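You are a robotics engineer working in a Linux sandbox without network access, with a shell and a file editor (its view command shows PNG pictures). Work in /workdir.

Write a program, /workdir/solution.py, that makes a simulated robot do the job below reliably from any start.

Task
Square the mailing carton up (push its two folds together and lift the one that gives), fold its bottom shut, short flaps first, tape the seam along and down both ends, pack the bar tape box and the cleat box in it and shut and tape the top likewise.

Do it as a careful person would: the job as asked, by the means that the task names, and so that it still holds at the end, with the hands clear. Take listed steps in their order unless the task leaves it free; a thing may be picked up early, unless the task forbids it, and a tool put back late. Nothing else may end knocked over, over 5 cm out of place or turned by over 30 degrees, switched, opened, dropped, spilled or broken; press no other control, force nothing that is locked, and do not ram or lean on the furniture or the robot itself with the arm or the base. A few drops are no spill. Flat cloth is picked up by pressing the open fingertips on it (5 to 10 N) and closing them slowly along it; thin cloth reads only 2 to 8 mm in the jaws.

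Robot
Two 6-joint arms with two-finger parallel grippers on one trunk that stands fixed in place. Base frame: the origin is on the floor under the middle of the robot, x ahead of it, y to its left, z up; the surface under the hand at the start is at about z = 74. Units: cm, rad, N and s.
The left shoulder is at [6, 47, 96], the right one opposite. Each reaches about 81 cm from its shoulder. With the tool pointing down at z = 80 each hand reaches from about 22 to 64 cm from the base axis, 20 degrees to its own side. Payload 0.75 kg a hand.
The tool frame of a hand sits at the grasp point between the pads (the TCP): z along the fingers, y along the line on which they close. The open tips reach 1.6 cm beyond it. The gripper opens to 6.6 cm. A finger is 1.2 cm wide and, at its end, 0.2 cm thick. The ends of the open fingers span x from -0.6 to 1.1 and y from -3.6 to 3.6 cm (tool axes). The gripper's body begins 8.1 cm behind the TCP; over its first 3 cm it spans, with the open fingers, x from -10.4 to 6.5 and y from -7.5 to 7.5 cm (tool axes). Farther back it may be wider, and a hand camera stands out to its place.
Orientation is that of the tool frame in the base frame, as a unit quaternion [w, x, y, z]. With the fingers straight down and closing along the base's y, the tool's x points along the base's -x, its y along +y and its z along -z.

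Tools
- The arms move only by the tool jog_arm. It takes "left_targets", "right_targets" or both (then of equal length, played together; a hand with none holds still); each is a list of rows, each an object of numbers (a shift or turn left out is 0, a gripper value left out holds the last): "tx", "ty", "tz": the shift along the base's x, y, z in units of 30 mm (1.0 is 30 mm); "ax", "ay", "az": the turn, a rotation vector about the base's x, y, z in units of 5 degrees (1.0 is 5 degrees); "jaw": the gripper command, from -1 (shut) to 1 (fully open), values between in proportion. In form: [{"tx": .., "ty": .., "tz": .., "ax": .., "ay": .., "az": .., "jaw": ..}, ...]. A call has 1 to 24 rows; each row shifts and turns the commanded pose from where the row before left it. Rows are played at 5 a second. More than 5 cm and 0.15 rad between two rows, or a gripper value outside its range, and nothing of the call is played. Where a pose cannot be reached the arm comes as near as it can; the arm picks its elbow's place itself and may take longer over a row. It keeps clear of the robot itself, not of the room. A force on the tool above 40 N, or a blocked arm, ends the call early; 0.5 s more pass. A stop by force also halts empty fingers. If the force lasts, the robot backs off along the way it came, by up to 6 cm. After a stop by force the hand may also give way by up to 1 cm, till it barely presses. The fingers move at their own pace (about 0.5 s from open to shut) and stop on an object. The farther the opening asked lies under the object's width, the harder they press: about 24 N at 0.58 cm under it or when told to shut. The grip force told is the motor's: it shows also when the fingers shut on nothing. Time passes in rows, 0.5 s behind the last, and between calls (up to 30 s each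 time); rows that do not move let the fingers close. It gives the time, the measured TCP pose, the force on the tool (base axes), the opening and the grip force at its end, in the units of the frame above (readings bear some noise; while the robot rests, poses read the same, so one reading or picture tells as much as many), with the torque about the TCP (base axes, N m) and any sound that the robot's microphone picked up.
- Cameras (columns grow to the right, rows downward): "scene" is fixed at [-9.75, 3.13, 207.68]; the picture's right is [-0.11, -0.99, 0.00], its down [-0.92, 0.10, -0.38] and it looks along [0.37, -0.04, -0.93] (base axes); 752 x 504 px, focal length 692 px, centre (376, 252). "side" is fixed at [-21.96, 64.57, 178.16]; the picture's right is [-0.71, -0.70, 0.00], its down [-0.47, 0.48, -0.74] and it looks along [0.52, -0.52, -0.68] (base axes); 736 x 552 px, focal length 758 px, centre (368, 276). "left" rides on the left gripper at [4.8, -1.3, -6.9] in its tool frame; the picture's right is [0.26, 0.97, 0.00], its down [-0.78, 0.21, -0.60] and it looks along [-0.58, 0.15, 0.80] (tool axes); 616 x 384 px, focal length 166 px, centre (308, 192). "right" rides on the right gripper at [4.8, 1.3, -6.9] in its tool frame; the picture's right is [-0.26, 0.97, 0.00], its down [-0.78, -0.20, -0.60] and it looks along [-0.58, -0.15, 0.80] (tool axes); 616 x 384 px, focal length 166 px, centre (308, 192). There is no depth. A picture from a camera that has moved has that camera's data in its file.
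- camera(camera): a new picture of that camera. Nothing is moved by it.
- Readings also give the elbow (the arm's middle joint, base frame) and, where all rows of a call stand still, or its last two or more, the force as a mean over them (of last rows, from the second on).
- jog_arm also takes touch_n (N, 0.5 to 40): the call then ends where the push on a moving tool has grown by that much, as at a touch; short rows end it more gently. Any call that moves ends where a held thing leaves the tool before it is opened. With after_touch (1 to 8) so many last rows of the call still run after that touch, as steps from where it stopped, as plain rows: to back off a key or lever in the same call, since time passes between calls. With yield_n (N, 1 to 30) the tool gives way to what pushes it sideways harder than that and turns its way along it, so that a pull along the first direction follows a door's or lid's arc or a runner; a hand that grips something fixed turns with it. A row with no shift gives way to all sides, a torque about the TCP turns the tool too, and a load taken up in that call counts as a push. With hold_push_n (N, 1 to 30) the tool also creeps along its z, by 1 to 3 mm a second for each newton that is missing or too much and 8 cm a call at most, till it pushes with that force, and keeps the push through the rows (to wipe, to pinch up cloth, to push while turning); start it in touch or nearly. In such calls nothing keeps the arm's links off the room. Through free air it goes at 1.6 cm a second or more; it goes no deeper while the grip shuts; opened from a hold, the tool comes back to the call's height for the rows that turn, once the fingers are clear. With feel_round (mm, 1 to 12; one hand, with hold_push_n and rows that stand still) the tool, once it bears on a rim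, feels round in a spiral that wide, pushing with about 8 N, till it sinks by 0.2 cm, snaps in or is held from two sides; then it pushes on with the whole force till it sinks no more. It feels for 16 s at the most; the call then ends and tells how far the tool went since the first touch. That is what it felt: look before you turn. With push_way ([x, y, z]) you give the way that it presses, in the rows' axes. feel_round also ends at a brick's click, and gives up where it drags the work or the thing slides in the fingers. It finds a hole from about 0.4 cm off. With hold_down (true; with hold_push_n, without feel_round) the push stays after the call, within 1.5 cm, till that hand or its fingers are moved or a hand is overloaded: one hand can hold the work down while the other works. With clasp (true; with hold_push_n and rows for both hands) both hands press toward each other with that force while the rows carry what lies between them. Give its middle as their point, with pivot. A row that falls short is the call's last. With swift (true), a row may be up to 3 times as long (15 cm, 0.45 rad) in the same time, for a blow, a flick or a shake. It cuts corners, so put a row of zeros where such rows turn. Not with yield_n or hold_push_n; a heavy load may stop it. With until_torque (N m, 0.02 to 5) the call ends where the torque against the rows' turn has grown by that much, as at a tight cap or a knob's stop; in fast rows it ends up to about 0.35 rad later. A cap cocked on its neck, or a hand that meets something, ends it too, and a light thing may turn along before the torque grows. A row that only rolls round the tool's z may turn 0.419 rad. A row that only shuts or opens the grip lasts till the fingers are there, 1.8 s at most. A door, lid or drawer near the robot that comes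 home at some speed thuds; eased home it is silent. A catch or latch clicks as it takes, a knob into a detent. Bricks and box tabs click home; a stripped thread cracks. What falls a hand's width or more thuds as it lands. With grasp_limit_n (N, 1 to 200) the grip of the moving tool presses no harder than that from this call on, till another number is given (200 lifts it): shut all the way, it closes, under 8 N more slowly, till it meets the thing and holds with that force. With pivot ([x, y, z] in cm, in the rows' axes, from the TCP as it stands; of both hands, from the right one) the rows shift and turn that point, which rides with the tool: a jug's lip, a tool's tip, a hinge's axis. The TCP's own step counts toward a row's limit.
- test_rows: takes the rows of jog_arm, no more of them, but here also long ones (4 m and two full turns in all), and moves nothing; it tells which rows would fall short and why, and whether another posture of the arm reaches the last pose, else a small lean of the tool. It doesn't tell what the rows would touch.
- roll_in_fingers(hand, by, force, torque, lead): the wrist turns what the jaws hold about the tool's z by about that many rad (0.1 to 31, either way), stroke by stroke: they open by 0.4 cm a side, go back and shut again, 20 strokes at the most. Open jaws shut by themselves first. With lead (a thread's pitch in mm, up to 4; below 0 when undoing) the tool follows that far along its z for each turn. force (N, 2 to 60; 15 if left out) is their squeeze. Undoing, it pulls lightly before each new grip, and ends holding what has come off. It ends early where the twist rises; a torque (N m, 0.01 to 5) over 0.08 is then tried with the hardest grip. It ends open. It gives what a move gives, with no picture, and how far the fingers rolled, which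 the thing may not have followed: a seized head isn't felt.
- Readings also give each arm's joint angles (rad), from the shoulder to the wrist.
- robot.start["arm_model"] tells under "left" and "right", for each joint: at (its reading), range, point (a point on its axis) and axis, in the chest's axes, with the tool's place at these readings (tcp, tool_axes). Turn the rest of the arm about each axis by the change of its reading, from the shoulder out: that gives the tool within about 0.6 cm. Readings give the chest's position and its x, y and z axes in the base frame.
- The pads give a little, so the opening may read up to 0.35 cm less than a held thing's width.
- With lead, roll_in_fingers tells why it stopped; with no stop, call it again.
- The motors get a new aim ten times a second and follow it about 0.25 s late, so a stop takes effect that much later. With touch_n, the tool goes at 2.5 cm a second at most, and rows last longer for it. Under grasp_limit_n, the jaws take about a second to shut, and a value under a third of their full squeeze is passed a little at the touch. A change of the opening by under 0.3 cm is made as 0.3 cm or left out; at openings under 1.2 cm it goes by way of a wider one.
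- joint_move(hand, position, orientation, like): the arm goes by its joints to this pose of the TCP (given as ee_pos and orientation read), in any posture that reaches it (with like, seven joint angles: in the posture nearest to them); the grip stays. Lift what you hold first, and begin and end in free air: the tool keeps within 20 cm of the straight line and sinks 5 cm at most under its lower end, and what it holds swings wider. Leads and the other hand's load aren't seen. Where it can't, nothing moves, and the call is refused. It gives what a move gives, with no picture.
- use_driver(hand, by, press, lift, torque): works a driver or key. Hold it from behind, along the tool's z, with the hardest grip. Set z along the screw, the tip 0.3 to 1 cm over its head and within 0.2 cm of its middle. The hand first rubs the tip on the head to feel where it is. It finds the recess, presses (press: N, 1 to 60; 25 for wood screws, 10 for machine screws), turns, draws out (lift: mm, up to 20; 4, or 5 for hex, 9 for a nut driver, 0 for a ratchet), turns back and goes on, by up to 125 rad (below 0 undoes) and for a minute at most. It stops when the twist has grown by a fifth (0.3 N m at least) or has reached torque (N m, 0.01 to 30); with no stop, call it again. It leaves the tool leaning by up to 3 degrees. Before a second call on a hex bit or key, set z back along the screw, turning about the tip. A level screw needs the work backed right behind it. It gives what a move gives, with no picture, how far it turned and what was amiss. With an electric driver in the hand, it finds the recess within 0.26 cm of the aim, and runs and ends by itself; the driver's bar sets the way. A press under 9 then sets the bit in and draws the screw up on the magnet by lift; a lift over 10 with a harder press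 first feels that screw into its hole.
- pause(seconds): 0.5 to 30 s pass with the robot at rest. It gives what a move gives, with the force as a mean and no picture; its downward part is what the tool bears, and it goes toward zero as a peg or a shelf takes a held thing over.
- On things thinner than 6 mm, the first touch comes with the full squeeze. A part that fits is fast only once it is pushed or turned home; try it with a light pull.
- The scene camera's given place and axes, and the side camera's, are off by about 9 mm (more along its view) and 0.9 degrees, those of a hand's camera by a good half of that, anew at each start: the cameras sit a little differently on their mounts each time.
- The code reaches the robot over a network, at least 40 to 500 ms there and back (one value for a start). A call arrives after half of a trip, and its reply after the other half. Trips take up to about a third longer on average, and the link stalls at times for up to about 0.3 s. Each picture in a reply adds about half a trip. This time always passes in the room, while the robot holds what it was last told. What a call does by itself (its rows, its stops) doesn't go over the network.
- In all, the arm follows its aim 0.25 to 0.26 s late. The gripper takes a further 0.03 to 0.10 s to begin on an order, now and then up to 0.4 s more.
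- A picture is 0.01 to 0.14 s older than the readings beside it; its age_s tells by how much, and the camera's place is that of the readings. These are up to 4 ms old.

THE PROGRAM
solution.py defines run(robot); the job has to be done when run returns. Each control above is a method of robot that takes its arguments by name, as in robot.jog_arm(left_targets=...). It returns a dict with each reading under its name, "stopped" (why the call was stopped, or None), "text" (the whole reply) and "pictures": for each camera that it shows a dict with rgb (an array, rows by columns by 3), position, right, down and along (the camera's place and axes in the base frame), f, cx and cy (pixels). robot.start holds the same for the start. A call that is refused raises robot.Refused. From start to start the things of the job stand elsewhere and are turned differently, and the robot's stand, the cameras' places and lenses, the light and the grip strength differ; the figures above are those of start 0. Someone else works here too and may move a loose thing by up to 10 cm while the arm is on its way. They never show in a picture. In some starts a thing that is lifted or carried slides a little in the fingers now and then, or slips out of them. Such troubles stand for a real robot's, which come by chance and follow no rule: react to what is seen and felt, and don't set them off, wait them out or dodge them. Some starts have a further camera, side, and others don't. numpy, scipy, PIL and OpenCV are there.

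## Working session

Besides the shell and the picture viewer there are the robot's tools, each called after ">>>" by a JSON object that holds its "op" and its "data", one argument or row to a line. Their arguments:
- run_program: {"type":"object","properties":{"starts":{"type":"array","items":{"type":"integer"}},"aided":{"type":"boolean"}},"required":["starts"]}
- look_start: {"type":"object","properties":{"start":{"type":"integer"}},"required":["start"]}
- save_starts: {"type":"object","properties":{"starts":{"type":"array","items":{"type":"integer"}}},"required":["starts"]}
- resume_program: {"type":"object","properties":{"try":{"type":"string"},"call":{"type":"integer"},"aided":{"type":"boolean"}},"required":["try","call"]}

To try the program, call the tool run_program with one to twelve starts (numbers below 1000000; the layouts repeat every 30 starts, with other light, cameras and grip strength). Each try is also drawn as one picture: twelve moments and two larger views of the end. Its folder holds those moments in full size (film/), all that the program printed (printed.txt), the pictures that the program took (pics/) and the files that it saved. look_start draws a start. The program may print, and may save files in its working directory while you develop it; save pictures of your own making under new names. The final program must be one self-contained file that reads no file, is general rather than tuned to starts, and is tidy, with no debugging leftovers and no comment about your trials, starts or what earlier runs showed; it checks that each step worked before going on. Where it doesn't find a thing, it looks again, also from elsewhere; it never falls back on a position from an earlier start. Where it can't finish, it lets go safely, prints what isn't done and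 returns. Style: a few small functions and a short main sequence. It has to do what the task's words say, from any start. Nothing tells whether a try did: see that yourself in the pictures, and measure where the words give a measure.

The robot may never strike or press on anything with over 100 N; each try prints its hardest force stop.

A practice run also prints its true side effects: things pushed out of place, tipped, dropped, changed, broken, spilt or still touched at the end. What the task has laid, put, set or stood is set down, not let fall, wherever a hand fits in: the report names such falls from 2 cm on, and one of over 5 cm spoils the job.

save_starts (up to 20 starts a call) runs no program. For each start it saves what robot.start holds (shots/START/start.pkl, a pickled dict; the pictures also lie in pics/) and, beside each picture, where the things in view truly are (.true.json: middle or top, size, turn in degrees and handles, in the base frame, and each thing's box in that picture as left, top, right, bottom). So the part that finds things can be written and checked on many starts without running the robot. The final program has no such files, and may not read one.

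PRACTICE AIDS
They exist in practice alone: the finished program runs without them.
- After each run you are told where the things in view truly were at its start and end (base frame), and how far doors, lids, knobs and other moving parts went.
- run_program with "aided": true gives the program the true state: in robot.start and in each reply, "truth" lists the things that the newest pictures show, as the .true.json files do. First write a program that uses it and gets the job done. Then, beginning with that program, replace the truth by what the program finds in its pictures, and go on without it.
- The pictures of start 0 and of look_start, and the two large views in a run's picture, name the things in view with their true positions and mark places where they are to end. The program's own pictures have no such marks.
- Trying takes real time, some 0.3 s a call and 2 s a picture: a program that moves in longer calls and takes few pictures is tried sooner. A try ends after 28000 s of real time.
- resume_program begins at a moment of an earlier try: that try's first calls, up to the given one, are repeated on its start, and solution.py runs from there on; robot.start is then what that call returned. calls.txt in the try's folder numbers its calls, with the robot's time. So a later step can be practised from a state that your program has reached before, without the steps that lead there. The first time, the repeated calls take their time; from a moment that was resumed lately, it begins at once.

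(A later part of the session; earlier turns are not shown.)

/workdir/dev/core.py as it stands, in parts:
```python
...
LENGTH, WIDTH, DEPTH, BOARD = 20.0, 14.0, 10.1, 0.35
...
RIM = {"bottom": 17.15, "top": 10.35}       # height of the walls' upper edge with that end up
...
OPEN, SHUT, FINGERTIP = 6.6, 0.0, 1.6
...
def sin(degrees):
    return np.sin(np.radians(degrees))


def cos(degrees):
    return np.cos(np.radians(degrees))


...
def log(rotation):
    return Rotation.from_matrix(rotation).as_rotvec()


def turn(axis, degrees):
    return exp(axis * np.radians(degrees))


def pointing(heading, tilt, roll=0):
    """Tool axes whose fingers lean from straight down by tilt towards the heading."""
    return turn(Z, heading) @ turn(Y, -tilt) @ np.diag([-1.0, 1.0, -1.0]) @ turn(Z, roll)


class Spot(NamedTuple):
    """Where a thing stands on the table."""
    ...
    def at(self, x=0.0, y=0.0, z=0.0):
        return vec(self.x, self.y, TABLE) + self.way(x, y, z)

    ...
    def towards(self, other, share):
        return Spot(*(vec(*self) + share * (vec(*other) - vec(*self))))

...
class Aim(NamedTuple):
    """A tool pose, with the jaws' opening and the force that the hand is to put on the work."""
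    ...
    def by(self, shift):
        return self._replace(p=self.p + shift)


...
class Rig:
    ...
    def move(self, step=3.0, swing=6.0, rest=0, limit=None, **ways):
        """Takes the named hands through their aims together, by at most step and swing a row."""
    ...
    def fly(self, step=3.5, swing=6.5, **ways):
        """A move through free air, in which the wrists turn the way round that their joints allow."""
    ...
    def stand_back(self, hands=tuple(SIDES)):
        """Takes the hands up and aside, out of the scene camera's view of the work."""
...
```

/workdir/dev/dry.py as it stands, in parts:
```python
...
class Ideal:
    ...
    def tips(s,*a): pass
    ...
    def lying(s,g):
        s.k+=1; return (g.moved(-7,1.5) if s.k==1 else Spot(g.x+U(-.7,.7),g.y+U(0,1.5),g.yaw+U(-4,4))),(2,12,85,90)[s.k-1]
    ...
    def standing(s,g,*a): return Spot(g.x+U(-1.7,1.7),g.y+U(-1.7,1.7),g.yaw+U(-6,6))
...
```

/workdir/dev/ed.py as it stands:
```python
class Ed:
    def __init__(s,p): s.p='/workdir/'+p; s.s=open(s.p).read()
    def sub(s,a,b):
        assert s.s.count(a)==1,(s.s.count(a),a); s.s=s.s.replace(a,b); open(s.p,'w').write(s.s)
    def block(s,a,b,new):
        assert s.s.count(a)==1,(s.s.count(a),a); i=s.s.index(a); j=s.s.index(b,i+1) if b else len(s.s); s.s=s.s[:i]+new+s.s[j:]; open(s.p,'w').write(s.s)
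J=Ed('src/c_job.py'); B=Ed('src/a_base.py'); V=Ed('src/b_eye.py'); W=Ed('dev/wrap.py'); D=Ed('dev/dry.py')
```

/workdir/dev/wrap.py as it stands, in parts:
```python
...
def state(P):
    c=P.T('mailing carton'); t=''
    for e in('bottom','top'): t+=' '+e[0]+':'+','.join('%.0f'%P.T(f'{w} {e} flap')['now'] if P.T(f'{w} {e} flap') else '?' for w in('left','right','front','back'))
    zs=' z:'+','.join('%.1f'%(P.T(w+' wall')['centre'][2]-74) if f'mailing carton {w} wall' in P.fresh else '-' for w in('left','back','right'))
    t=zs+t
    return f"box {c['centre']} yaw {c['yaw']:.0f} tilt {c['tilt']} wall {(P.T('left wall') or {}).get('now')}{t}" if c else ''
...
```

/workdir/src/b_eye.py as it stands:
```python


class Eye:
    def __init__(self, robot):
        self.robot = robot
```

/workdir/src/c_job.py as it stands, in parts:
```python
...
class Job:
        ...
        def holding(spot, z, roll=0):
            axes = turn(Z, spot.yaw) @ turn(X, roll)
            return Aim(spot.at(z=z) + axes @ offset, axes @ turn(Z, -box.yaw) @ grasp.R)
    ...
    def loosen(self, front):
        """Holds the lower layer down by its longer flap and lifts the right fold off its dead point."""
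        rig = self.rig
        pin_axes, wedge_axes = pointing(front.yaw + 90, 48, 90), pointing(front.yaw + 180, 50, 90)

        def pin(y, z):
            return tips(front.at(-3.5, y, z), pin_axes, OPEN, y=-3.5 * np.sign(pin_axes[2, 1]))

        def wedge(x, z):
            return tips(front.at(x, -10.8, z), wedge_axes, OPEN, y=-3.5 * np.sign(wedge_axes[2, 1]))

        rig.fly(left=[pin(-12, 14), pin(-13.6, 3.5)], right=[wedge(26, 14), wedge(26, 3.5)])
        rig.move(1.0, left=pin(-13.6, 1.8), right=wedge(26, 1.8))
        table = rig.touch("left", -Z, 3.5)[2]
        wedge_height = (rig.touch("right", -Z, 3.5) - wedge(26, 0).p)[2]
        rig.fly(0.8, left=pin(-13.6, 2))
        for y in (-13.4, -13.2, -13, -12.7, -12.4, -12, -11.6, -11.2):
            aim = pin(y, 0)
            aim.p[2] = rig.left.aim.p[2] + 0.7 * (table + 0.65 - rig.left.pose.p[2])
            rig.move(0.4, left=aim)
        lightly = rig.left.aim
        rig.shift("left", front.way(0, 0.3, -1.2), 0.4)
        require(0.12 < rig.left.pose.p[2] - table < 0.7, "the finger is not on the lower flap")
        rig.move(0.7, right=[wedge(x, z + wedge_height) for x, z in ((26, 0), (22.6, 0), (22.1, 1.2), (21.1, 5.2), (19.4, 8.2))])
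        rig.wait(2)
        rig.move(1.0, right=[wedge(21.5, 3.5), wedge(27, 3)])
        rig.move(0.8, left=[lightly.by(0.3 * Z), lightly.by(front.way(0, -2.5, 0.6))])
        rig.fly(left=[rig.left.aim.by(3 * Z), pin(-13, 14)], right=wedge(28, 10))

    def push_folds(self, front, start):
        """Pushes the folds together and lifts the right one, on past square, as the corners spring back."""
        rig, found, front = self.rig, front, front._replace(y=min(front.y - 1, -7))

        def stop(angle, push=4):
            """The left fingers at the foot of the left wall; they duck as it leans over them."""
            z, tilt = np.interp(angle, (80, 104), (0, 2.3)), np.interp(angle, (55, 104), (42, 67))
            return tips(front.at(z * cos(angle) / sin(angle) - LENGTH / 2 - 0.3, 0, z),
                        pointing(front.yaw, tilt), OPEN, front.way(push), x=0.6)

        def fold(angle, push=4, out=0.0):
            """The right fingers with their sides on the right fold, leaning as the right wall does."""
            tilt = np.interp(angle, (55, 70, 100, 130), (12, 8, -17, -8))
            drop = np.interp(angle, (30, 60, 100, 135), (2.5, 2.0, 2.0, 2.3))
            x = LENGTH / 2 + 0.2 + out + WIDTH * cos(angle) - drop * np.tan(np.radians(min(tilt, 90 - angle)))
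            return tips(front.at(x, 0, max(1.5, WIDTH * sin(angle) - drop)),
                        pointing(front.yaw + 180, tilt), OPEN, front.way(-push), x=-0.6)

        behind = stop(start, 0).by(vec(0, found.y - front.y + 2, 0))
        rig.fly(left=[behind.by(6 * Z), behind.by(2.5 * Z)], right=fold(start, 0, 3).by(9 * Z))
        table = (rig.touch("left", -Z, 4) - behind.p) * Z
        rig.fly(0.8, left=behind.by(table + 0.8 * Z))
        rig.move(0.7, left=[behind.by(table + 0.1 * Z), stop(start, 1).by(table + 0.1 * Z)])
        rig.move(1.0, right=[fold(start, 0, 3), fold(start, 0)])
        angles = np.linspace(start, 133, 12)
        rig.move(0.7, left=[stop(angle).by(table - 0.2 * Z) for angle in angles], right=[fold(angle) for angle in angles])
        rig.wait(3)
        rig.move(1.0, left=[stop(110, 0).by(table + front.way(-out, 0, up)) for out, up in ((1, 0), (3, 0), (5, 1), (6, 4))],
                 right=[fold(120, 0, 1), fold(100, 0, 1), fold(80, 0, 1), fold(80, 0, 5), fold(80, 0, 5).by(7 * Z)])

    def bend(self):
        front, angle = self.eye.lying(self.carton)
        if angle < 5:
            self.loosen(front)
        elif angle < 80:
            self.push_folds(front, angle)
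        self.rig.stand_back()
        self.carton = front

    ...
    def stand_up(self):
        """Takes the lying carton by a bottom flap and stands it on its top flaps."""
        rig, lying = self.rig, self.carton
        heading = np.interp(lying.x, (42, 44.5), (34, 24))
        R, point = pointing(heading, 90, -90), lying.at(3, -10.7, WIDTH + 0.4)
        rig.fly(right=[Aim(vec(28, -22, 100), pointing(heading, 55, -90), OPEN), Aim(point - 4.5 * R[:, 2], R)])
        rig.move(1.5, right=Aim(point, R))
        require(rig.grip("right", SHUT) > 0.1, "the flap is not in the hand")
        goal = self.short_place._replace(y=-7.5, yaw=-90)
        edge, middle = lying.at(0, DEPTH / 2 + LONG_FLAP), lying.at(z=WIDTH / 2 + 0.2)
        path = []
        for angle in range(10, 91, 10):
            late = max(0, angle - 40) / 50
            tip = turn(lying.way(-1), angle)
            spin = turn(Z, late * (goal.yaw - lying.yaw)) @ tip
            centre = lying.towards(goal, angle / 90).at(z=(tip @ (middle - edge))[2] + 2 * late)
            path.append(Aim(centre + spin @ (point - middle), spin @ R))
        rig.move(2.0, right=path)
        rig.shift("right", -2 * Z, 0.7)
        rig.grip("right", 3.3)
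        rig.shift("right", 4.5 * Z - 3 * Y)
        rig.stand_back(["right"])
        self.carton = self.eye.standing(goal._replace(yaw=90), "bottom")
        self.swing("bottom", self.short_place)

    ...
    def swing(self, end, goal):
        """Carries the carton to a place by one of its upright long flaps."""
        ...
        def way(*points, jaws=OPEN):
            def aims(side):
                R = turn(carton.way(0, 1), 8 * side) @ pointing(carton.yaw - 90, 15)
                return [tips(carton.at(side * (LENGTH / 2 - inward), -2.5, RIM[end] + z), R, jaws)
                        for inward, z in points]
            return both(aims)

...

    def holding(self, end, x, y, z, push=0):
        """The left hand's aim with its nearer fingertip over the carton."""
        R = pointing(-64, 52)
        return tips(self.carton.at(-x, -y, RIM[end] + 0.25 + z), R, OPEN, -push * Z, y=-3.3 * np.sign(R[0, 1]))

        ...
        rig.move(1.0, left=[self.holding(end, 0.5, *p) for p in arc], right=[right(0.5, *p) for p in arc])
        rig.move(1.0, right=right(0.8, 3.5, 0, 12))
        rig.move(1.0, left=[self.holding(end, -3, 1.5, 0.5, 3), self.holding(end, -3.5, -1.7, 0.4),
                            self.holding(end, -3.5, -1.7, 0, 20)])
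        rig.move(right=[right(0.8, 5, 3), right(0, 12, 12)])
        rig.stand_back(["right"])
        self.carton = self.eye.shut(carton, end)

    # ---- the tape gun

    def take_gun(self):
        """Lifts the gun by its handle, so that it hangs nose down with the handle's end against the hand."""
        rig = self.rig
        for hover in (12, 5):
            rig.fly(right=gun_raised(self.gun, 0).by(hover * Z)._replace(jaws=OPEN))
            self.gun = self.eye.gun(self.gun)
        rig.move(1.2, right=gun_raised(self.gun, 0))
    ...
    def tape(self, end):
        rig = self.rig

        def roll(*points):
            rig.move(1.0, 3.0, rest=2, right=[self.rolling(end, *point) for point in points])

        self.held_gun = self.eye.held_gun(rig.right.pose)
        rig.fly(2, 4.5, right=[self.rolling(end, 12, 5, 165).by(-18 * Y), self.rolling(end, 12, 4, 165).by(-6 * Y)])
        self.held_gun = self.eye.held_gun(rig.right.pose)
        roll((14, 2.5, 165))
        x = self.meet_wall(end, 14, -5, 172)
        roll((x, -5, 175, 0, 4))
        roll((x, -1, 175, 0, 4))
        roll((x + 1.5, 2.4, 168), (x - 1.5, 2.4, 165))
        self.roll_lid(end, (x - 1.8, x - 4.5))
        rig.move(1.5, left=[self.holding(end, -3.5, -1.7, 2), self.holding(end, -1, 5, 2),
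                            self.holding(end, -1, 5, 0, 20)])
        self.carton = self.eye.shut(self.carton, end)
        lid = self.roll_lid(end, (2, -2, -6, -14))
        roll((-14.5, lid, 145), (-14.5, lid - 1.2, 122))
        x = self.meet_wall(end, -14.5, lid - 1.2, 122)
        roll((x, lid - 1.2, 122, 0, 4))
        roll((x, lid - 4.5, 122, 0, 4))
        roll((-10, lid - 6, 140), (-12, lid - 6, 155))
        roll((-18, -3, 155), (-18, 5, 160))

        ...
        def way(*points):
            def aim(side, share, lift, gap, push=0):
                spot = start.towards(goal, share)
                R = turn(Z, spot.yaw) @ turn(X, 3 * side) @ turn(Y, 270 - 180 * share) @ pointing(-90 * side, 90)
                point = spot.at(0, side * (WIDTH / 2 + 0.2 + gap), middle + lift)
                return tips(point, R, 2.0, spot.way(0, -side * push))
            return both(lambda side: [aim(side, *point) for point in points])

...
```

>>> {"op": "run_program", "data": {
  "starts": [5,9,13],
  "aided": true
}}

```text
start 5: the program ran to its end; ended at 98 s after 72 calls; force stops 1, the hardest at 41 N; side effects: mail carton front bottom is still touched; picture: runs/093_start5/film.png
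truly, at the start (base frame, cm): mailing carton middle [48.1, -11.1, 74.2], turned -92.0 degrees; bar tape box middle [52.0, 12.0, 76.5], turned -90.0 degrees; mailing carton inside top [43.6, -11.0, 81.3], turned -92.0 degrees; cleat box middle [43.2, 13.7, 75.5], turned -81.0 degrees; mailing carton left bottom flap middle [40.0, -7.8, 74.8], turned to 0.0 degrees (shut 90.0, open 0.0); mailing carton front bottom flap middle [39.5, -10.8, 74.2], turned to 0.0 degrees (shut 90.0, open 0.0); mailing carton back bottom flap middle [38.9, -24.8, 75.1], turned to 0.0 degrees (shut 90.0, open 0.0); mailing carton left wall middle [48.2, -8.1, 74.8], turned to 2.0 degrees (shut 90.0, open 0.0); mailing carton back wall middle [47.5, -25.1, 75.1], turned to 178.0 degrees (shut 90.0, open 0.0); mailing carton left top flap middle [56.5, -8.5, 74.8], turned to 0.0 degrees (shut 90.0, open 0.0); mailing carton front top flap middle [56.7, -11.5, 74.2], turned to 0.0 degrees (shut 90.0, open 0.0); mailing carton back top flap middle [56.1, -25.5, 75.1], turned to 0.0 degrees (shut 90.0, open 0.0)
truly, at the end (base frame, cm): mailing carton middle [45.6, -2.3, 74.2], turned -96.0 degrees; bar tape box middle [51.9, 26.9, 76.5], turned -89.0 degrees; mailing carton inside top [41.2, -1.9, 81.4], turned -96.0 degrees; cleat box middle [35.5, 27.2, 75.5], turned -91.0 degrees; mailing carton left bottom flap middle [37.7, 1.5, 74.8], turned to 0.0 degrees (shut 90.0, open 0.0); mailing carton front bottom flap middle [37.0, -1.5, 74.2], turned to -0.0 degrees (shut 90.0, open 0.0); mailing carton right bottom flap middle [35.8, -18.4, 74.4], turned to -0.0 degrees (shut 90.0, open 0.0); mailing carton back bottom flap middle [35.7, -15.4, 75.1], turned to 0.0 degrees (shut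 90.0, open 0.0); mailing carton left wall middle [45.9, 0.7, 74.8], turned to 2.0 degrees (shut 90.0, open 0.0); mailing carton right wall middle [44.0, -19.3, 74.4], turned to 2.0 degrees (shut 90.0, open 0.0); mailing carton back wall middle [44.3, -16.2, 75.1], turned to 178.0 degrees (shut 90.0, open 0.0); mailing carton right top flap middle [52.2, -20.0, 74.4], turned to -0.0 degrees (shut 90.0, open 0.0); mailing carton left top flap middle [54.1, -0.1, 74.8], turned to 0.0 degrees (shut 90.0, open 0.0); mailing carton front top flap middle [54.2, -3.1, 74.2], turned to 0.0 degrees (shut 90.0, open 0.0); mailing carton back top flap middle [52.9, -17.1, 75.1], turned to 0.0 degrees (shut 90.0, open 0.0); red tape gun middle [44.8, -57.0, 76.9], turned 21.0 degrees
truly, parts that move: mailing carton left bottom flap turns from 90 (shut) to 0 (open) degrees: 0 at the start, 0 to 0 on the way, 0 at the end; mailing carton front bottom flap turns from 90 (shut) to 0 (open) degrees: 0 at the start, 0 to 0 on the way, -0 at the end; mailing carton back bottom flap turns from 90 (shut) to 0 (open) degrees: 0 at the start, 0 to 0 on the way, 0 at the end; mailing carton left wall turns from 90 (shut) to 0 (open) degrees: 2 at the start, 2 to 2 on the way, 2 at the end; mailing carton back wall turns from 90 (shut) to 0 (open) degrees: 178 at the start, 178 to 178 on the way, 178 at the end; mailing carton left top flap turns from 90 (shut) to 0 (open) degrees: 0 at the start, 0 to 0 on the way, 0 at the end; mailing carton front top flap turns from 90 (shut) to 0 (open) degrees: 0 at the start, 0 to 0 on the way, 0 at the end; mailing carton back top flap turns from 90 (shut) to 0 (open) degrees: 0 at the start, 0 to 0 on the way, 0 at the end

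start 9: the program ran to its end; ended at 377 s after 188 calls; force stops 0; side effects: mail gun is still touched; picture: runs/093_start9/film.png
truly, at the start (base frame, cm): mailing carton middle [43.7, -9.6, 74.2], turned -48.0 degrees; bar tape box middle [52.0, 12.0, 76.5], turned -90.0 degrees; mailing carton inside top [40.4, -12.6, 81.3], turned -48.0 degrees; cleat box middle [41.8, 11.4, 75.5], turned -82.0 degrees; mailing carton left bottom flap middle [35.6, -13.0, 74.8], turned to 0.0 degrees (shut 90.0, open 0.0); mailing carton front bottom flap middle [37.3, -15.5, 74.2], turned to 0.0 degrees (shut 90.0, open 0.0); mailing carton left wall middle [41.7, -7.4, 74.8], turned to 2.0 degrees (shut 90.0, open 0.0); mailing carton back bottom flap middle [46.7, -25.8, 75.1], turned to 0.0 degrees (shut 90.0, open 0.0); mailing carton back wall middle [53.1, -20.0, 75.1], turned to 178.0 degrees (shut 90.0, open 0.0); mailing carton left top flap middle [47.8, -1.9, 74.8], turned to 0.0 degrees (shut 90.0, open 0.0); mailing carton front top flap middle [50.1, -3.8, 74.2], turned to 0.0 degrees (shut 90.0, open 0.0); mailing carton back top flap middle [59.5, -14.2, 75.1], turned to 0.0 degrees (shut 90.0, open 0.0); red tape gun middle [46.1, -50.5, 76.9], turned 11.0 degrees
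truly, at the end (base frame, cm): mailing carton middle [46.2, -29.6, 86.1], turned -11.0 degrees; bar tape box middle [52.0, 27.0, 76.5], turned -87.0 degrees; mailing carton inside top [47.6, -22.6, 90.6], turned -11.0 degrees; cleat box middle [35.3, 27.1, 75.5], turned -89.0 degrees; mailing carton back wall middle [49.7, -15.6, 86.1], turned to 92.8 degrees (shut 90.0, open 0.0); red tape gun middle [27.7, -18.6, 101.5], turned -18.0 degrees; mailing carton back top flap middle [49.7, -15.5, 77.5], turned to -1.1 degrees (shut 90.0, open 0.0); mailing carton left wall middle [38.0, -20.6, 86.1], turned to 87.2 degrees (shut 90.0, open 0.0); mailing carton back bottom flap middle [49.1, -18.5, 93.3], turned to 53.2 degrees (shut 90.0, open 0.0); mailing carton left bottom flap middle [41.4, -21.5, 90.7], turned to 91.2 degrees (shut 90.0, open 0.0); mailing carton left top flap middle [37.9, -20.5, 77.9], turned to -1.5 degrees (shut 90.0, open 0.0); mailing carton right bottom flap middle [54.5, -23.8, 90.8], turned to 89.3 degrees (shut 90.0, open 0.0); mailing carton front bottom flap middle [46.7, -27.3, 93.9], turned to 40.7 degrees (shut 90.0, open 0.0); mailing carton right wall middle [58.0, -24.6, 86.1], turned to 87.2 degrees (shut 90.0, open 0.0); mailing carton front top flap middle [46.3, -29.0, 77.5], turned to 8.7 degrees (shut 90.0, open 0.0); carton leaflet middle [83.6, 3.0, 87.3], turned -93.0 degrees
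truly, parts that move: mailing carton left bottom flap turns from 90 (shut) to 0 (open) degrees: 0 at the start, -0.2 to 156.2 on the way, 91.2 at the end; mailing carton front bottom flap turns from 90 (shut) to 0 (open) degrees: 0 at the start, -2 to 90.4 on the way, 40.7 at the end; mailing carton left wall turns from 90 (shut) to 0 (open) degrees: 2 at the start, 2 to 135 on the way, 87.2 at the end; mailing carton back bottom flap turns from 90 (shut) to 0 (open) degrees: 0 at the start, -2 to 90.4 on the way, 53.2 at the end; mailing carton back wall turns from 90 (shut) to 0 (open) degrees: 178 at the start, 45 to 178 on the way, 92.8 at the end; mailing carton left top flap turns from 90 (shut) to 0 (open) degrees: 0 at the start, -1.5 to 0 on the way, -1.5 at the end; mailing carton front top flap turns from 90 (shut) to 0 (open) degrees: 0 at the start, 0 to 19.9 on the way, 8.7 at the end; mailing carton back top flap turns from 90 (shut) to 0 (open) degrees: 0 at the start, -13.7 to 0.8 on the way, -1.1 at the end

start 13: the program ran to its end; ended at 235 s after 115 calls; force stops 0; side effects: none; picture: runs/093_start13/film.png
truly, at the start (base frame, cm): mailing carton middle [51.6, -18.6, 74.2], turned -109.0 degrees; bar tape box middle [57.0, 7.0, 76.5], turned -90.0 degrees; mailing carton inside top [47.3, -17.2, 81.3], turned -109.0 degrees; cleat box middle [42.8, 5.5, 75.5], turned 169.0 degrees; mailing carton back bottom flap middle [38.9, -29.1, 75.1], turned to 0.0 degrees (shut 90.0, open 0.0); mailing carton back wall middle [47.1, -31.9, 75.1], turned to 178.0 degrees (shut 90.0, open 0.0); mailing carton front bottom flap middle [43.4, -15.9, 74.2], turned to 0.0 degrees (shut 90.0, open 0.0); mailing carton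 left bottom flap middle [44.7, -13.2, 74.8], turned to 0.0 degrees (shut 90.0, open 0.0); mailing carton left wall middle [52.5, -15.8, 74.8], turned to 2.0 degrees (shut 90.0, open 0.0); mailing carton back top flap middle [55.3, -34.7, 75.1], turned to 0.0 degrees (shut 90.0, open 0.0); mailing carton front top flap middle [59.7, -21.4, 74.2], turned to 0.0 degrees (shut 90.0, open 0.0); mailing carton left top flap middle [60.3, -18.4, 74.8], turned to 0.0 degrees (shut 90.0, open 0.0); red tape gun middle [52.4, -57.2, 76.9], turned 11.0 degrees
truly, at the end (base frame, cm): mailing carton middle [40.0, -18.1, 74.2], turned -79.0 degrees; bar tape box middle [50.9, 27.0, 76.5], turned -92.0 degrees; mailing carton inside top [35.6, -19.0, 81.3], turned -79.0 degrees; cleat box middle [35.4, 27.2, 75.5], turned 87.0 degrees; mailing carton back bottom flap middle [31.9, -21.5, 88.5], turned to -0.6 degrees (shut 90.0, open 0.0); mailing carton back wall middle [40.4, -19.8, 88.4], turned to 97.2 degrees (shut 90.0, open 0.0); mailing carton back top flap middle [48.8, -18.1, 88.5], turned to -0.5 degrees (shut 90.0, open 0.0); mailing carton left bottom flap middle [30.1, -10.6, 81.3], turned to 1.3 degrees (shut 90.0, open 0.0); mailing carton left wall middle [38.2, -9.0, 81.3], turned to 82.8 degrees (shut 90.0, open 0.0); mailing carton right top flap middle [50.3, -27.4, 81.3], turned to -1.4 degrees (shut 90.0, open 0.0); mailing carton front bottom flap middle [31.6, -19.8, 74.3], turned to 1.2 degrees (shut 90.0, open 0.0); mailing carton left top flap middle [46.3, -7.4, 81.3], turned to 1.4 degrees (shut 90.0, open 0.0); mailing carton front top flap middle [48.5, -16.4, 74.2], turned to 1.2 degrees (shut 90.0, open 0.0); red tape gun middle [52.4, -57.2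, 76.9], turned 11.0 degrees
truly, parts that move: mailing carton back bottom flap turns from 90 (shut) to 0 (open) degrees: 0 at the start, -12 to 4.4 on the way, -0.6 at the end; mailing carton back wall turns from 90 (shut) to 0 (open) degrees: 178 at the start, 45 to 178 on the way, 97.2 at the end; mailing carton front bottom flap turns from 90 (shut) to 0 (open) degrees: 0 at the start, -1.4 to 1.2 on the way, 1.2 at the end; mailing carton left bottom flap turns from 90 (shut) to 0 (open) degrees: 0 at the start, 0 to 3.5 on the way, 1.3 at the end; mailing carton left wall turns from 90 (shut) to 0 (open) degrees: 2 at the start, 2 to 135 on the way, 82.8 at the end; mailing carton back top flap turns from 90 (shut) to 0 (open) degrees: 0 at the start, -3.7 to 0 on the way, -0.5 at the end; mailing carton front top flap turns from 90 (shut) to 0 (open) degrees: 0 at the start, 0 to 13.2 on the way, 1.2 at the end; mailing carton left top flap turns from 90 (shut) to 0 (open) degrees: 0 at the start, 0 to 7.5 on the way, 1.4 at the end
```

```bash
cd /workdir && dev/sum
```

```text
--- /workdir/runs/093_start9
== clear 9
== lay 35|36 flat (48.4,-14.8,-48)|41 flat (38.8,-3.5,-51)|45 flat (39.5,-4.5,-85)|49 flat (44.7,-9,-86)
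== loosen 49|50 lying ((44.2,-2,-86),2)
== push 85|86 lying ((42.3,1.4,-93),9.4)
== bend 103|104 lying ((42.4,-5.7,-93),88.5)
== square 105|106 lying ((42.4,-5.7,-93),88.5)
== stand 106|116 standing (40.3,-3.9,86) wall 86.7 z:12.1,12.1,12.1 b:-0,1,1,-1 t:-1,1,1,0
== short1 116|124 standing (40.5,-3.6,86) wall 87.2 z:12.1,12.1,12.1 b:100,100,-1,-1 t:-1,1,0,1
== long1 124|133 standing (39.7,-15,175) wall 87.2 z:12.1,12.1,12.1 b:91,89,-2,-1 t:-1,1,0,1|140 shut (41.2,-17.9,166) tilt 89 wall 87.2 z:11.9,12,- b:91,90,52,90 t:-1,1,20,-11
== gun1 140|143 gun (46.1,-50.5,11) |145 gun (46.1,-50.5,11) 
== tape1 150|   held: roller [ 9.41  3.68 18.47] beta 27 play -0|   held: roller [ 6.69  3.14 19.04] beta 20 play 0|169 shut (41.7,-19.6,166) tilt 89 wall 87.2 z:12,12.1,12.0 b:91,93,41,90 t:-2,0,16,-2|TROUBLE tape1 the roller does not meet the end wall [('<lambda>',746),('tape',682),('meet_wall',651)]|wall 87.2 z:12.1,12.1,12.1 b:91,89,41,53 t:-2,0,9,-1|end 188 real 544|
```

```bash
cd /workdir && dev/sum runs/093_start5 runs/093_start13; grep -n "loosen" runs/093_start5/moves.txt | sed 's/ T\[[^]]*\]//g; s/  */ /g' | cut -c1-170 | tail -32; sed -n '/loosen/,$p' runs/093_start13/moves.txt | sed 's/ T\[[^]]*\]//g; s/  */ /g' | cut -c1-170 | tail -42
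```

```text
--- runs/093_start5
== clear 9
== lay 35|36 flat (47.9,-18.1,-92)|40 flat (44.3,-8.9,-92)
== loosen 40|41 lying ((44.5,-1.9,-92),2)|STOP stopped in row 7 (right hand): the force on the tool passed its limit at 41 N (the readings are from after the stop); th|TROUBLE loosen stopped in row 7 (right hand): the force on the tool passed its limit at 41 N (the readings are from after the stop|wall 2.0 z:0.8,1.1,- b:0,?,-0,0 t:0,?,0,0|end 72 real 107|
--- runs/093_start13
== clear 9
== lay 35|36 flat (49.3,-25.2,-109)|41 flat (38.5,-4.2,-117)|45 flat (39.4,-3.7,-92)|49 flat (46.7,-9.6,-88)
== loosen 49|50 lying ((46.5,-2.6,-88),2)
== push 83|84 lying ((47.4,-2.7,-90),11.9)
== bend 98|99 lying ((48.6,-20.3,-94),90.4)
== square 100|101 lying ((48.6,-20.3,-94),90.4)
== stand 101|111 standing (40.2,-19,101) wall 82.8 z:7.3,14.4,- b:1,1,1,-1 t:1,-1,1,-0|TROUBLE stand the flap is not in the hand [('stand_up',534),('swing',550),('require',38)]|wall 82.8 z:7.3,14.4,- b:1,1,1,-1 t:1,-1,1,-0|end 115 real 275|
27:#42 loosen:450 L [31.8 2.4 80.6] d[-0.4 0.3 -0.6] F[ 1. -2. 3.] w6.59 R [ 33. -26.6 81.2] d[ 0.2 -0.1 0. ] F[ 1. -1. 4.] w6.59
28:#43 loosen:451 L [32.3 2.2 79.3] d[ 0.1 0.2 -0.2] F[-2. 8. 4.] w6.59 R [ 32.5 -26.5 79.4] d[-0.3 -0. -0.1] F[-4. -1. 4.] w6.59
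29:#44 loosen:452 L [32.3 2.2 78.9] d[ 0.1 0.1 -0.2] F[-2. 8. 4.] w6.59
30:#45 loosen:452 L [32.3 2.2 78.6] d[ 0. -0. -0.] F[-3. 7. 4.] w6.59
31:#46 loosen:452 L [32.4 2.2 78.3] d[0. 0. 0.] F[-1. 6. 4.] w6.59
32:#47 loosen:452 L [32.4 2.2 78. ] d[ 0.1 0.1 -0. ] F[-2. 7. 4.] w6.59
33:#48 loosen:452 L [32.4 2.3 77.7] d[ 0.1 0.1 -0. ] F[-2. 7. 5.] w6.59
34:#49 loosen:452 L [32.5 2.3 77.5] d[0.1 0.1 0.1] F[-3. 8. 6.] w6.59
35:#50 loosen:452 L [32.4 2.3 77.5] d[0.1 0.1 0.4] F[-6. 10. 11.] w6.55
36:#51 loosen:452 L [32.4 2.2 77.5] d[0.1 0.1 0.7] F[-7. 13. 15.] w6.52
37:#52 loosen:453 R [ 32.6 -26.5 79.1] d[-0.2 0. -0. ] F[-3. -2. 4.] w6.59
38:#53 loosen:453 R [ 32.6 -26.5 78.8] d[-0. 0. -0.] F[-3. -2. 5.] w6.59
39:#54 loosen:453 R [ 32.6 -26.4 78.4] d[-0. 0. -0.1] F[-4. -0. 4.] w6.59
40:#55 loosen:453 R [ 32.6 -26.5 78.2] d[-0. 0. -0.] F[-4. 0. 4.] w6.59
41:#56 loosen:453 R [ 32.6 -26.5 77.9] d[0. 0. 0.] F[-3. -0. 3.] w6.59
42:#57 loosen:453 R [ 32.5 -26.4 77.6] d[-0.1 0. 0. ] F[-4. -2. 4.] w6.59
43:#58 loosen:453 R [ 32.5 -26.5 77.4] d[-0.1 -0. 0.1] F[-4. -2. 6.] w6.59
44:#59 loosen:453 R [ 32.5 -26.5 77.3] d[-0.1 -0. 0.3] F[-8. -7. 16.] w6.52
45:#60 loosen:453 R [ 32.5 -26.6 77.3] d[-0.1 -0.1 0.6] F[-11. -10. 25.] w6.41
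46:#61 loosen:454 L [32.3 2.3 79.2] d[ 0.1 0.2 -0.5] F[ 2. -7. -6.] w6.59
47:#62 loosen:458 L [32.4 1.7 79.1] d[ 0. -0.3 0.7] F[ 1. -1. 3.] w6.59
48:#63 loosen:458 L [32.6 1.8 78.2] d[-0. -0.2 0.5] F[-2. 7. 4.] w6.59
49:#64 loosen:458 L [32.7 1.9 78.1] d[-0.1 -0.1 0.5] F[-4. 7. 4.] w6.59
50:#65 loosen:458 L [33. 2. 78.1] d[-0.1 -0. 0.5] F[-3. 9. 4.] w6.59
51:#66 loosen:458 L [33.3 1.9 78.1] d[-0.1 -0.1 0.4] F[-3. 9. 4.] w6.59
52:#67 loosen:458 L [33.6 1.8 78. ] d[-0.2 -0.1 0.4] F[-3. 8. 4.] w6.59
53:#68 loosen:458 L [34. 1.8 78.2] d[-0.2 -0.2 0.5] F[-4. 8. 3.] w6.59
54:#69 loosen:458 L [34.4 1.8 78.1] d[-0.2 -0.2 0.4] F[-2. 8. 4.] w6.59
55:#70 loosen:460 L [34.7 1.5 77.8] d[-0.1 -0.5 1.3] F[-5. 9. 12.] w6.52
56:#71 loosen:462 R [ 33.8 -25. 77.4] d[0. 0. 0.] F[ 3. 2. -2.] w6.55
#64 loosen:453 R [ 36.4 -28. 78.5] d[-0.1 -0. 0. ] F[-4. -1. 5.] w6.6
#65 loosen:453 R [ 36.5 -28. 78.3] d[-0. -0. 0.1] F[-5. -2. 8.] w6.55
#66 loosen:453 R [ 36.6 -28. 78.3] d[ 0. -0.1 0.4] F[-7. -4. 15.] w6.48
#67 loosen:453 R [ 36.6 -28.1 78.2] d[ 0. -0.1 0.7] F[-11. -6. 24.] w6.41
#68 loosen:454 L [33.7 0.4 79.2] d[-0.2 -0. -0.5] F[ 3. -10. -6.] w6.58
#69 loosen:458 L [34.3 0.6 78.7] d[0.1 0.1 0.3] F[-3. 8. 4.] w6.58
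#70 loosen:458 L [34.4 0.6 78.2] d[0.1 0.1 0.3] F[-3. 8. 5.] w6.58
#71 loosen:458 L [34.6 0.6 78.1] d[0.1 0.1 0.4] F[-2. 8. 3.] w6.58
#72 loosen:458 L [35. 0.6 78. ] d[0.1 0.1 0.4] F[-3. 9. 4.] w6.58
#73 loosen:458 L [35.3 0.6 78. ] d[0.1 0.1 0.4] F[-4. 10. 4.] w6.58
#74 loosen:458 L [35.6 0.6 78. ] d[0.1 0.1 0.4] F[-4. 9. 3.] w6.58
#75 loosen:458 L [36. 0.6 77.9] d[0.1 0. 0.3] F[-5. 9. 4.] w6.58
#76 loosen:458 L [36.3 0.6 77.9] d[-0. 0.1 0.3] F[-4. 10. 5.] w6.58
#77 loosen:460 L [36.7 0.2 77.6] d[ 0. -0.3 1.2] F[-5. 9. 11.] w6.5
#78 loosen:462 R [ 36.4 -22.2 85.8] d[ 0.1 -0.8 -0.7] F[ 1. -5. -9.] w6.6
#80 loosen:464 R [ 36.6 -29. 80.6] d[-0. -0. -0.1] F[2. 1. 3.] w6.6
#81 loosen:465 L [34. 0.6 78.2] d[ 0.1 0.1 -0. ] F[ 4. -10. -6.] w6.58
#82 loosen:466 L [34.6 0.2 91.4] d[ 0.1 -0.2 -0.2] F[-1. 0. -5.] w6.58 R [ 36.7 -30. 87.6] d[ 0. -0. -0.1] F[-1. 1. -5.] w6.6
#83 bend:504 L [ 30.2 39.6 104.5] d[ 0.2 -0.4 1.5] F[ 5. -2. 2.] w6.58 R [ 30.2 -39.9 103.3] d[0.2 0.1 0.3] F[6. 0. 3.] w6.6
#85 push_folds:487 L [46.9 10.6 77.2] d[-0.5 0.3 -0.9] F[-8. 5. 4.] w6.58 R [ 47.1 -34.4 85.5] d[-0.3 -0.1 -0.5] F[-8. -2. 1.] w6.6
#86 push_folds:488 L [46.8 10.6 76.8] d[-0. 0. -0.] F[-7. 4. 5.] w6.58
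#87 push_folds:488 L [46.8 10.5 76.5] d[-0. -0. 0.] F[-8. 5. 4.] w6.55
#88 push_folds:488 L [46.9 10.5 76.5] d[ 0.1 -0.1 0.3] F[-8. 6. 9.] w6.55
#89 push_folds:488 L [47. 10.4 76.5] d[ 0.2 -0.1 0.6] F[-10. 7. 10.] w6.53
#90 push_folds:489 L [47.4 10.4 76.8] d[ 0.1 0.2 -0.5] F[-0. 1. -6.] w6.58
#91 push_folds:490 L [47.3 3.7 77. ] d[-0.1 -0.2 0.5] F[-9. 7. 4.] w6.58
#92 push_folds:491 R [ 47.4 -32. 76.9] d[-0. -0.7 -0. ] F[-8. -5. 2.] w6.6
#94 push_folds:493 L [46.9 6.2 77.6] d[-0.5 -0.5 -0.5] F[ 10. -3. -11.] w6.58 R [48. -9.7 85.9] d[0.6 0.4 2.3] F[-5. -9. 23.] w6.55
#97 push_folds:495 L [47.5 11.1 82.5] d[ 0.1 -0.3 0.1] F[ 6. -4. -7.] w6.58 R [ 47.6 -25.4 93.9] d[ 0.2 -0.2 -0.5] F[-0. -0. -4.] w6.6
#98 bend:504 L [ 30.4 39.5 104.5] d[ 0.4 -0.5 1.5] F[ 6. -1. 3.] w6.58 R [ 30.3 -39.9 103.6] d[0.3 0.1 0.5] F[6. 3. 3.] w6.6
#100 bend:504 L [ 30. 40. 102.8] d[ 0. 0. -0.2] F[0. 1. 4.] w6.58 R [ 29.9 -40. 102.8] d[-0.1 -0. -0.2] F[-4. -2. -3.] w6.6
#103 stand_up:516 R [ 33.8 -24.4 88.4] d[ 0.2 -0.1 0. ] F[2. 4. 3.] w6.6
#104 stand_up:517 R [ 37.6 -22.6 88.3] d[-0.1 -0.1 -0.1] F[-3. -2. 4.] w6.6
#105 stand_up:518 R [ 37.7 -22.3 88.8] d[-0. 0.3 0.4] F[-2. -2. 6.] w0.29
#106 stand_up:528 R [ 47.7 -10.1 100.3] d[0.5 0.4 1.6] F[-3. -1. 11.] w0.43
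#107 stand_up:529 R [ 48.4 -10.1 100. ] d[1.2 0.4 3.3] F[10. 6. 27.] w0.48
#108 stand_up:530 R [ 47.5 -10.5 96.7] d[ 0.3 0. -0.1] F[2. 1. 8.] w3.31
#109 stand_up:531 R [ 47.2 -13.6 100.1] d[ 0. -0.1 -1.1] F[-0. 0. -5.] w3.26
#110 stand_up:532 R [ 29.9 -39.9 103.2] d[-0.1 0.1 0.2] F[4. 1. 2.] w3.26
#112 swing:548 R [ 34. -24.4 101.2] d[-0.1 -0.1 -0.5] F[-6. -6. -3.] w4.46
#113 swing:549 R [ 34.1 -24.2 96.8] d[ 0. -0. 0.1] F[0. 2. 4.] w4.46
#114 swing:550 R [ 34. -24.3 96.6] d[-0.1 -0.1 -0.1] F[-2. -0. 2.] w0.0
```

```bash
cd /workdir && PYTHONPATH=dev python3 - <<'E'
from ed import *
J.sub('pointing(front.yaw + 180, 50, 90)','pointing(front.yaw + 180, 55, 90)')
J.sub('''        rig.fly(0.8, left=pin(-13.6, 2))
''','''        rig.fly(0.8, left=pin(-13.6, 2), right=wedge(26, wedge_height + 1))
''')
J.sub('((26, 0), (22.6, 0), (22.1, 1.2)','((25, 0.1), (22.6, 0.1), (22.1, 1.2)')
J.sub('(2.5, 2.0, 2.0, 2.3))','(2.5, 2.2, 2.5, 3.0))')
J.block('''        rig.move(1.0, left=[stop(110, 0)''','''    def bend(self''','''        rig.move(1.0, left=[stop(110, 0).by(table + front.way(-out, 0, up)) for out, up in ((2, 0), (5, 1), (6, 4))],
                 right=[fold(105, 0, 1).by(Z), fold(90, 0, 3).by(4 * Z), fold(90, 0, 5).by(8 * Z)])

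''')
J.sub('goal = self.short_place._replace(y=-7.5, yaw=-90)','goal = Spot(self.short_place.x, lying.y, lying.yaw)')
J.sub('''            late = max(0, angle - 40) / 50
            tip = turn(lying.way(-1), angle)
            spin = turn(Z, late * (goal.yaw - lying.yaw)) @ tip
            centre = lying.towards(goal, angle / 90).at(z=(tip @ (middle - edge))[2] + 2 * late)
            path.append(Aim(centre + spin @ (point - middle), spin @ R))
''','''            tip = turn(lying.way(-1), angle)
            centre = lying.towards(goal, angle / 90).at(z=(tip @ (middle - edge))[2] + np.interp(angle, (40, 90), (0.6, 2)))
            path.append(Aim(centre + tip @ (point - middle), tip @ R))
''')
J.sub('self.eye.standing(goal._replace(yaw=90), "bottom")','self.eye.standing(goal._replace(yaw=goal.yaw + 180), "bottom")')
E
dev/prep from=093_start9:long1 to=gun1 watch=fold_long_flaps split=fold_long_flaps;  python3 dev/dry.py 5 9 13 20 2>&1 | tail -8
```

```text
resume 093_start9 call 124
9 warn ('tape:675', 'left') [37.74 -7.5  79.3 ] [ 1.01  0.81  1.44  0.66  0.15 -0.73] 0.0 0.0
9 warn ('finish_tape:688', 'left') [37.94 -7.54 82.11] [ 1.01  0.75  1.46  0.61  0.16 -0.68] 0.0 0.1
9 dry done 230 calls 2500 rows
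13 warn ('pack_box:727', 'left') [43.29 -1.66 98.91] [ 1.04  1.02  0.2  -0.4   1.7   1.  ] 0.2 0.2
13 warn ('pack_box:728', 'left') [ 43.64  -0.47 100.54] [ 1.03  0.99  0.2  -0.4   1.73  0.99] 0.0 0.0
13 dry done 230 calls 2532 rows
20 TROUBLE stand a way is out of the arm's reach [('stand_up', 526), ('move', 248), ('rows', 190), ('req', 48)]
20 dry done 63 calls 646 rows
```

>>> {"op": "resume_program", "data": {
  "try": "093_start9",
  "call": 124,
  "aided": true
}}

```text
start 9: the program ran to its end; ended at 296 s after 38 calls; force stops 0; side effects: mail carton back is still touched; mail carton back bottom is still touched; picture: runs/094_start9/film.png
truly, at the start (base frame, cm): mailing carton middle [43.7, -9.6, 74.2], turned -48.0 degrees; bar tape box middle [52.0, 12.0, 76.5], turned -90.0 degrees; mailing carton inside top [40.4, -12.6, 81.3], turned -48.0 degrees; cleat box middle [41.8, 11.4, 75.5], turned -82.0 degrees; mailing carton left bottom flap middle [35.6, -13.0, 74.8], turned to 0.0 degrees (shut 90.0, open 0.0); mailing carton front bottom flap middle [37.3, -15.5, 74.2], turned to 0.0 degrees (shut 90.0, open 0.0); mailing carton left wall middle [41.7, -7.4, 74.8], turned to 2.0 degrees (shut 90.0, open 0.0); mailing carton back bottom flap middle [46.7, -25.8, 75.1], turned to 0.0 degrees (shut 90.0, open 0.0); mailing carton back wall middle [53.1, -20.0, 75.1], turned to 178.0 degrees (shut 90.0, open 0.0); mailing carton left top flap middle [47.8, -1.9, 74.8], turned to 0.0 degrees (shut 90.0, open 0.0); mailing carton front top flap middle [50.1, -3.8, 74.2], turned to 0.0 degrees (shut 90.0, open 0.0); mailing carton back top flap middle [59.5, -14.2, 75.1], turned to 0.0 degrees (shut 90.0, open 0.0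); red tape gun middle [46.1, -50.5, 76.9], turned 11.0 degrees
truly, at the end (base frame, cm): mailing carton middle [39.2, -24.7, 85.7], turned -15.0 degrees; bar tape box middle [52.0, 27.0, 76.5], turned -87.0 degrees; mailing carton inside top [41.0, -17.9, 90.4], turned -15.0 degrees; cleat box middle [35.3, 27.1, 75.5], turned -89.0 degrees; mailing carton back bottom flap middle [42.6, -14.5, 91.0], turned to 90.3 degrees (shut 90.0, open 0.0); mailing carton back wall middle [43.5, -11.0, 86.0], turned to 92.8 degrees (shut 90.0, open 0.0); mailing carton left bottom flap middle [34.9, -16.4, 90.5], turned to 91.2 degrees (shut 90.0, open 0.0); mailing carton front bottom flap middle [39.9, -22.1, 93.0], turned to 52.4 degrees (shut 90.0, open 0.0); mailing carton right bottom flap middle [47.8, -19.5, 90.6], turned to 90.2 degrees (shut 90.0, open 0.0); mailing carton left wall middle [31.5, -15.3, 85.9], turned to 87.2 degrees (shut 90.0, open 0.0); mailing carton back top flap middle [43.7, -10.2, 77.5], turned to -9.7 degrees (shut 90.0, open 0.0); mailing carton left top flap middle [31.5, -15.1, 77.7], turned to -1.0 degrees (shut 90.0, open 0.0); mailing carton front top flap middle [39.6, -23.4, 77.3], turned to 19.6 degrees (shut 90.0, open 0.0); mailing carton right top flap middle [51.2, -20.3, 77.7], turned to 0.5 degrees (shut 90.0, open 0.0); red tape gun middle [46.1, -50.5, 76.9], turned 11.0 degrees
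truly, parts that move: mailing carton left bottom flap turns from 90 (shut) to 0 (open) degrees: 0 at the start, -0.2 to 156.2 on the way, 91.2 at the end; mailing carton front bottom flap turns from 90 (shut) to 0 (open) degrees: 0 at the start, -1.9 to 90.4 on the way, 52.4 at the end; mailing carton left wall turns from 90 (shut) to 0 (open) degrees: 2 at the start, 2 to 135 on the way, 87.2 at the end; mailing carton back bottom flap turns from 90 (shut) to 0 (open) degrees: 0 at the start, -2 to 90.3 on the way, 90.3 at the end; mailing carton back wall turns from 90 (shut) to 0 (open) degrees: 178 at the start, 45 to 178 on the way, 92.8 at the end; mailing carton left top flap turns from 90 (shut) to 0 (open) degrees: 0 at the start, -1.1 to 0 on the way, -1 at the end; mailing carton front top flap turns from 90 (shut) to 0 (open) degrees: 0 at the start, 0 to 19.6 on the way, 19.6 at the end; mailing carton back top flap turns from 90 (shut) to 0 (open) degrees: 0 at the start, -9.7 to 0.8 on the way, -9.7 at the end
```

```bash
cd /workdir && sed 's/ T\[[^]]*\]//g; s/\[ */[/g; s/  */ /g; s/\. / /g; s/\.\]/]/g; s/ w[0-9.]*//g; s/fold_long_flaps//' $(dev/last)/log.txt | awk '/^#/{printf "\n%s",$0;next}{printf " | %s",$0}'; cd $(dev/last); ls w*.png | tr '\n' ' '
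```

```text
 | == long1 124 t 244.3 real 0 |  see 139 standing (39.7, -15.0, 175.0) box [38.7, -22.1, 86.1] yaw -5 tilt 90all 87.2 z:12.1,12.1,12.1 b:91,89,-2,-1 t:-1,1,0,1
#141 :595 L [44.7 -6 96.5] d[1.7 1.5 -0.8] F[-7 16 0] R [39.7 -21.8 97.1] d[0.2 -0.9 -0.4] F[-7 -9 0] |  box [39.2, -22.0, 86.1] yaw -9 tilt 90all 87.2 z:12.1,12.1,- b:91,89,15,12 t:-1,1,0,1
#143 :595 L [45 -7.5 96.2] d[2.1 1.5 -0.1] F[-4 13 6] R [40 -20.2 96.2] d[0.4 -0.9 -0.3] F[-5 -9 2] |  box [39.2, -22.2, 86.1] yaw -11 tilt 90all 87.2 z:12.1,12.1,12.1 b:91,89,35,27 t:-1,1,1,-0
#145 :595 L [44.7 -9 95.1] d[1.9 1.1 0.3] F[-5 12 6] R [40.2 -19.1 95 ] d[0.5 -0.9 -0.1] F[-1 -6 7] |  box [39.2, -22.4, 86.1] yaw -11 tilt 90all 87.2 z:12.1,12.1,- b:91,89,56,54 t:-1,1,3,-2
#147 :595 L [44.4 -9.2 93.7] d[1.5 0.5 1 ] F[6 -5 11] R [40 -18.8 93.3] d[0.3 -0 0.4] F[5 3 11] |  box [39.2, -22.4, 86.1] yaw -11 tilt 90all 87.2 z:12.1,12.1,- b:91,89,79,78 t:-1,1,3,-2
#149 :596 R [39.9 -19.3 92.4] d[-0.1 0.2 -0.2] F[4 4 14] |  box [39.1, -23.0, 86.1] yaw -11 tilt 90all 87.3 z:12.1,12.1,- b:91,90,90,86 t:-1,1,7,-6
#151 :597 L [40.1 -10.2 93.1] d[0.9 0.4 0.2] F[8 -6 4] |  box [39.1, -23.0, 86.1] yaw -11 tilt 90all 87.3 z:12.1,12.1,- b:91,90,90,89 t:-1,1,8,-7
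#153 :597 L [41.2 -12 93.2] d[2.7 1.8 0.4] F[-6 20 7] |  box [39.4, -24.1, 85.9] yaw -14 tilt 89all 87.2 z:12.0,12.1,12.0 b:91,90,90,88 t:-1,1,15,-5
#155 :597 L [41 -12.4 93 ] d[2.6 1.3 0.7] F[-7 18 31] |  box [39.3, -24.5, 85.8] yaw -15 tilt 89all 87.2 z:11.9,12.1,11.9 b:91,90,90,90 t:-1,1,19,-8
#157 :599 R [39.6 -21 95.5] d[-0.2 -0 -0.2] F[-2 0 -5] |  box [39.3, -24.6, 85.7] yaw -15 tilt 89all 87.2 z:11.9,12.1,- b:91,90,52,90 t:-1,1,20,-9
#159 :599 R [38.4 -27.9 104.6] d[0 -0 -0] F[-1 1 -5] |  box [39.3, -24.7, 85.7] yaw -15 tilt 89all 87.2 z:11.9,12.1,- b:91,90,52,90 t:-1,1,20,-9 |  see 162 shut (41.4, -17.9, 165.0) box [39.2, -24.7, 85.7] yaw -15 tilt 89all 87.2 z:11.9,12.0,- b:91,90,52,90 t:-1,1,20,-10 | end 162 real 99w142.png w144.png w146.png w148.png w150.png w152.png w154.png w156.png w158.png w160.png 
```

```bash
cd /workdir && PYTHONPATH=dev python3 - <<'E'
from ed import *
J.sub('goal = Spot(self.short_place.x, lying.y, lying.yaw)','goal = Spot(self.short_place.x, min(lying.y, -7.5), lying.yaw)')
J.block('    def holding(self','    # ---- the tape gun','''    def holding(self, end, x, y, z, down=0, inward=0):
        """The left hand's aim with its nearer fingertip over the carton."""
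        R = pointing(-64, 52)
        return tips(self.carton.at(-x, -y, RIM[end] + 0.25 + z), R, OPEN, self.carton.way(0, inward, -down),
                    y=-3.3 * np.sign(R[0, 1]))

    def fold_long_flaps(self, end):
        """Folds both long flaps in at once and leaves a left fingertip on each."""
        self.swing(end, self.long_place)
        rig, carton = self.rig, self.carton

        def left(*place):
            return self.holding(end, *place)

        def right(x, y, z, down=0, inward=0):
            return tips(carton.at(-x, y, RIM[end] + 0.25 + z), pointing(carton.yaw - 100, 40), SHUT,
                        carton.way(0, -inward, -down))

        arc = [(WIDTH / 2 - 5 * sin(a) - 0.3 * cos(a), 5 * cos(a) - 0.3 * sin(a), 3.5 * sin(a), 3 * cos(a))
               for a in (20, 40, 60)] + [(3, 0.8, 4, 0)]
        rig.fly(left=[left(0, 15, 12), left(0, 10, 5)], right=[right(0, 11, 12), right(0, 10, 5)])
        rig.move(1.0, left=[left(0, *place) for place in arc], right=[right(0, *place) for place in arc])
        rig.move(1.0, right=right(0, 3.2, 0, 9))
        rig.move(1.0, left=[left(-3, 1.5, 1.6, 3), left(-3.5, -2.2, 1.8, 3), left(-3.5, -2.2, 0, 20)])
        rig.move(right=[right(0, 3.4, 2), right(0, 12, 12)])
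        rig.stand_back(["right"])
        self.carton = self.eye.shut(carton, end)

''')
J.sub('self.holding(end, -3.5, -1.7, 2)','self.holding(end, -3.5, -2.2, 2)')
W.sub("zs=' z:'","zs='  z:'")
E
sed -i 's/ w\[0-9.\]\*//' dev/w
cat > dev/w <<'E'
#!/bin/bash
for d in ${@:-$(/workdir/dev/last)}; do echo "--- $d"; sed 's/ T\[[^]]*\]//g; s/\[ */[/g; s/  */ /g; s/\. / /g; s/\.\]/]/g; s/ w6[.0-9]*//g; s/^\(#[0-9]*\) [a-z_]*/\1/' $d/log.txt | awk '/^#/{printf "\n%s",$0;next}{printf " | %s",$0}'; echo; done
E
dev/prep from=093_start9:long1 to=back1 watch=fold_long_flaps,tape1 split=fold_long_flaps;  python3 dev/dry.py 5 9 13 20 2>&1 | tail -8
```

```text
resume 093_start9 call 124
5 dry done 216 calls 2306 rows
9 warn ('tape:678', 'left') [36.33 -9.08 78.94] [ 1.06  0.83  1.39  0.33  0.16 -0.36] 0.0 0.0
9 dry done 222 calls 2429 rows
13 dry done 222 calls 2447 rows
20 dry done 222 calls 2432 rows
```

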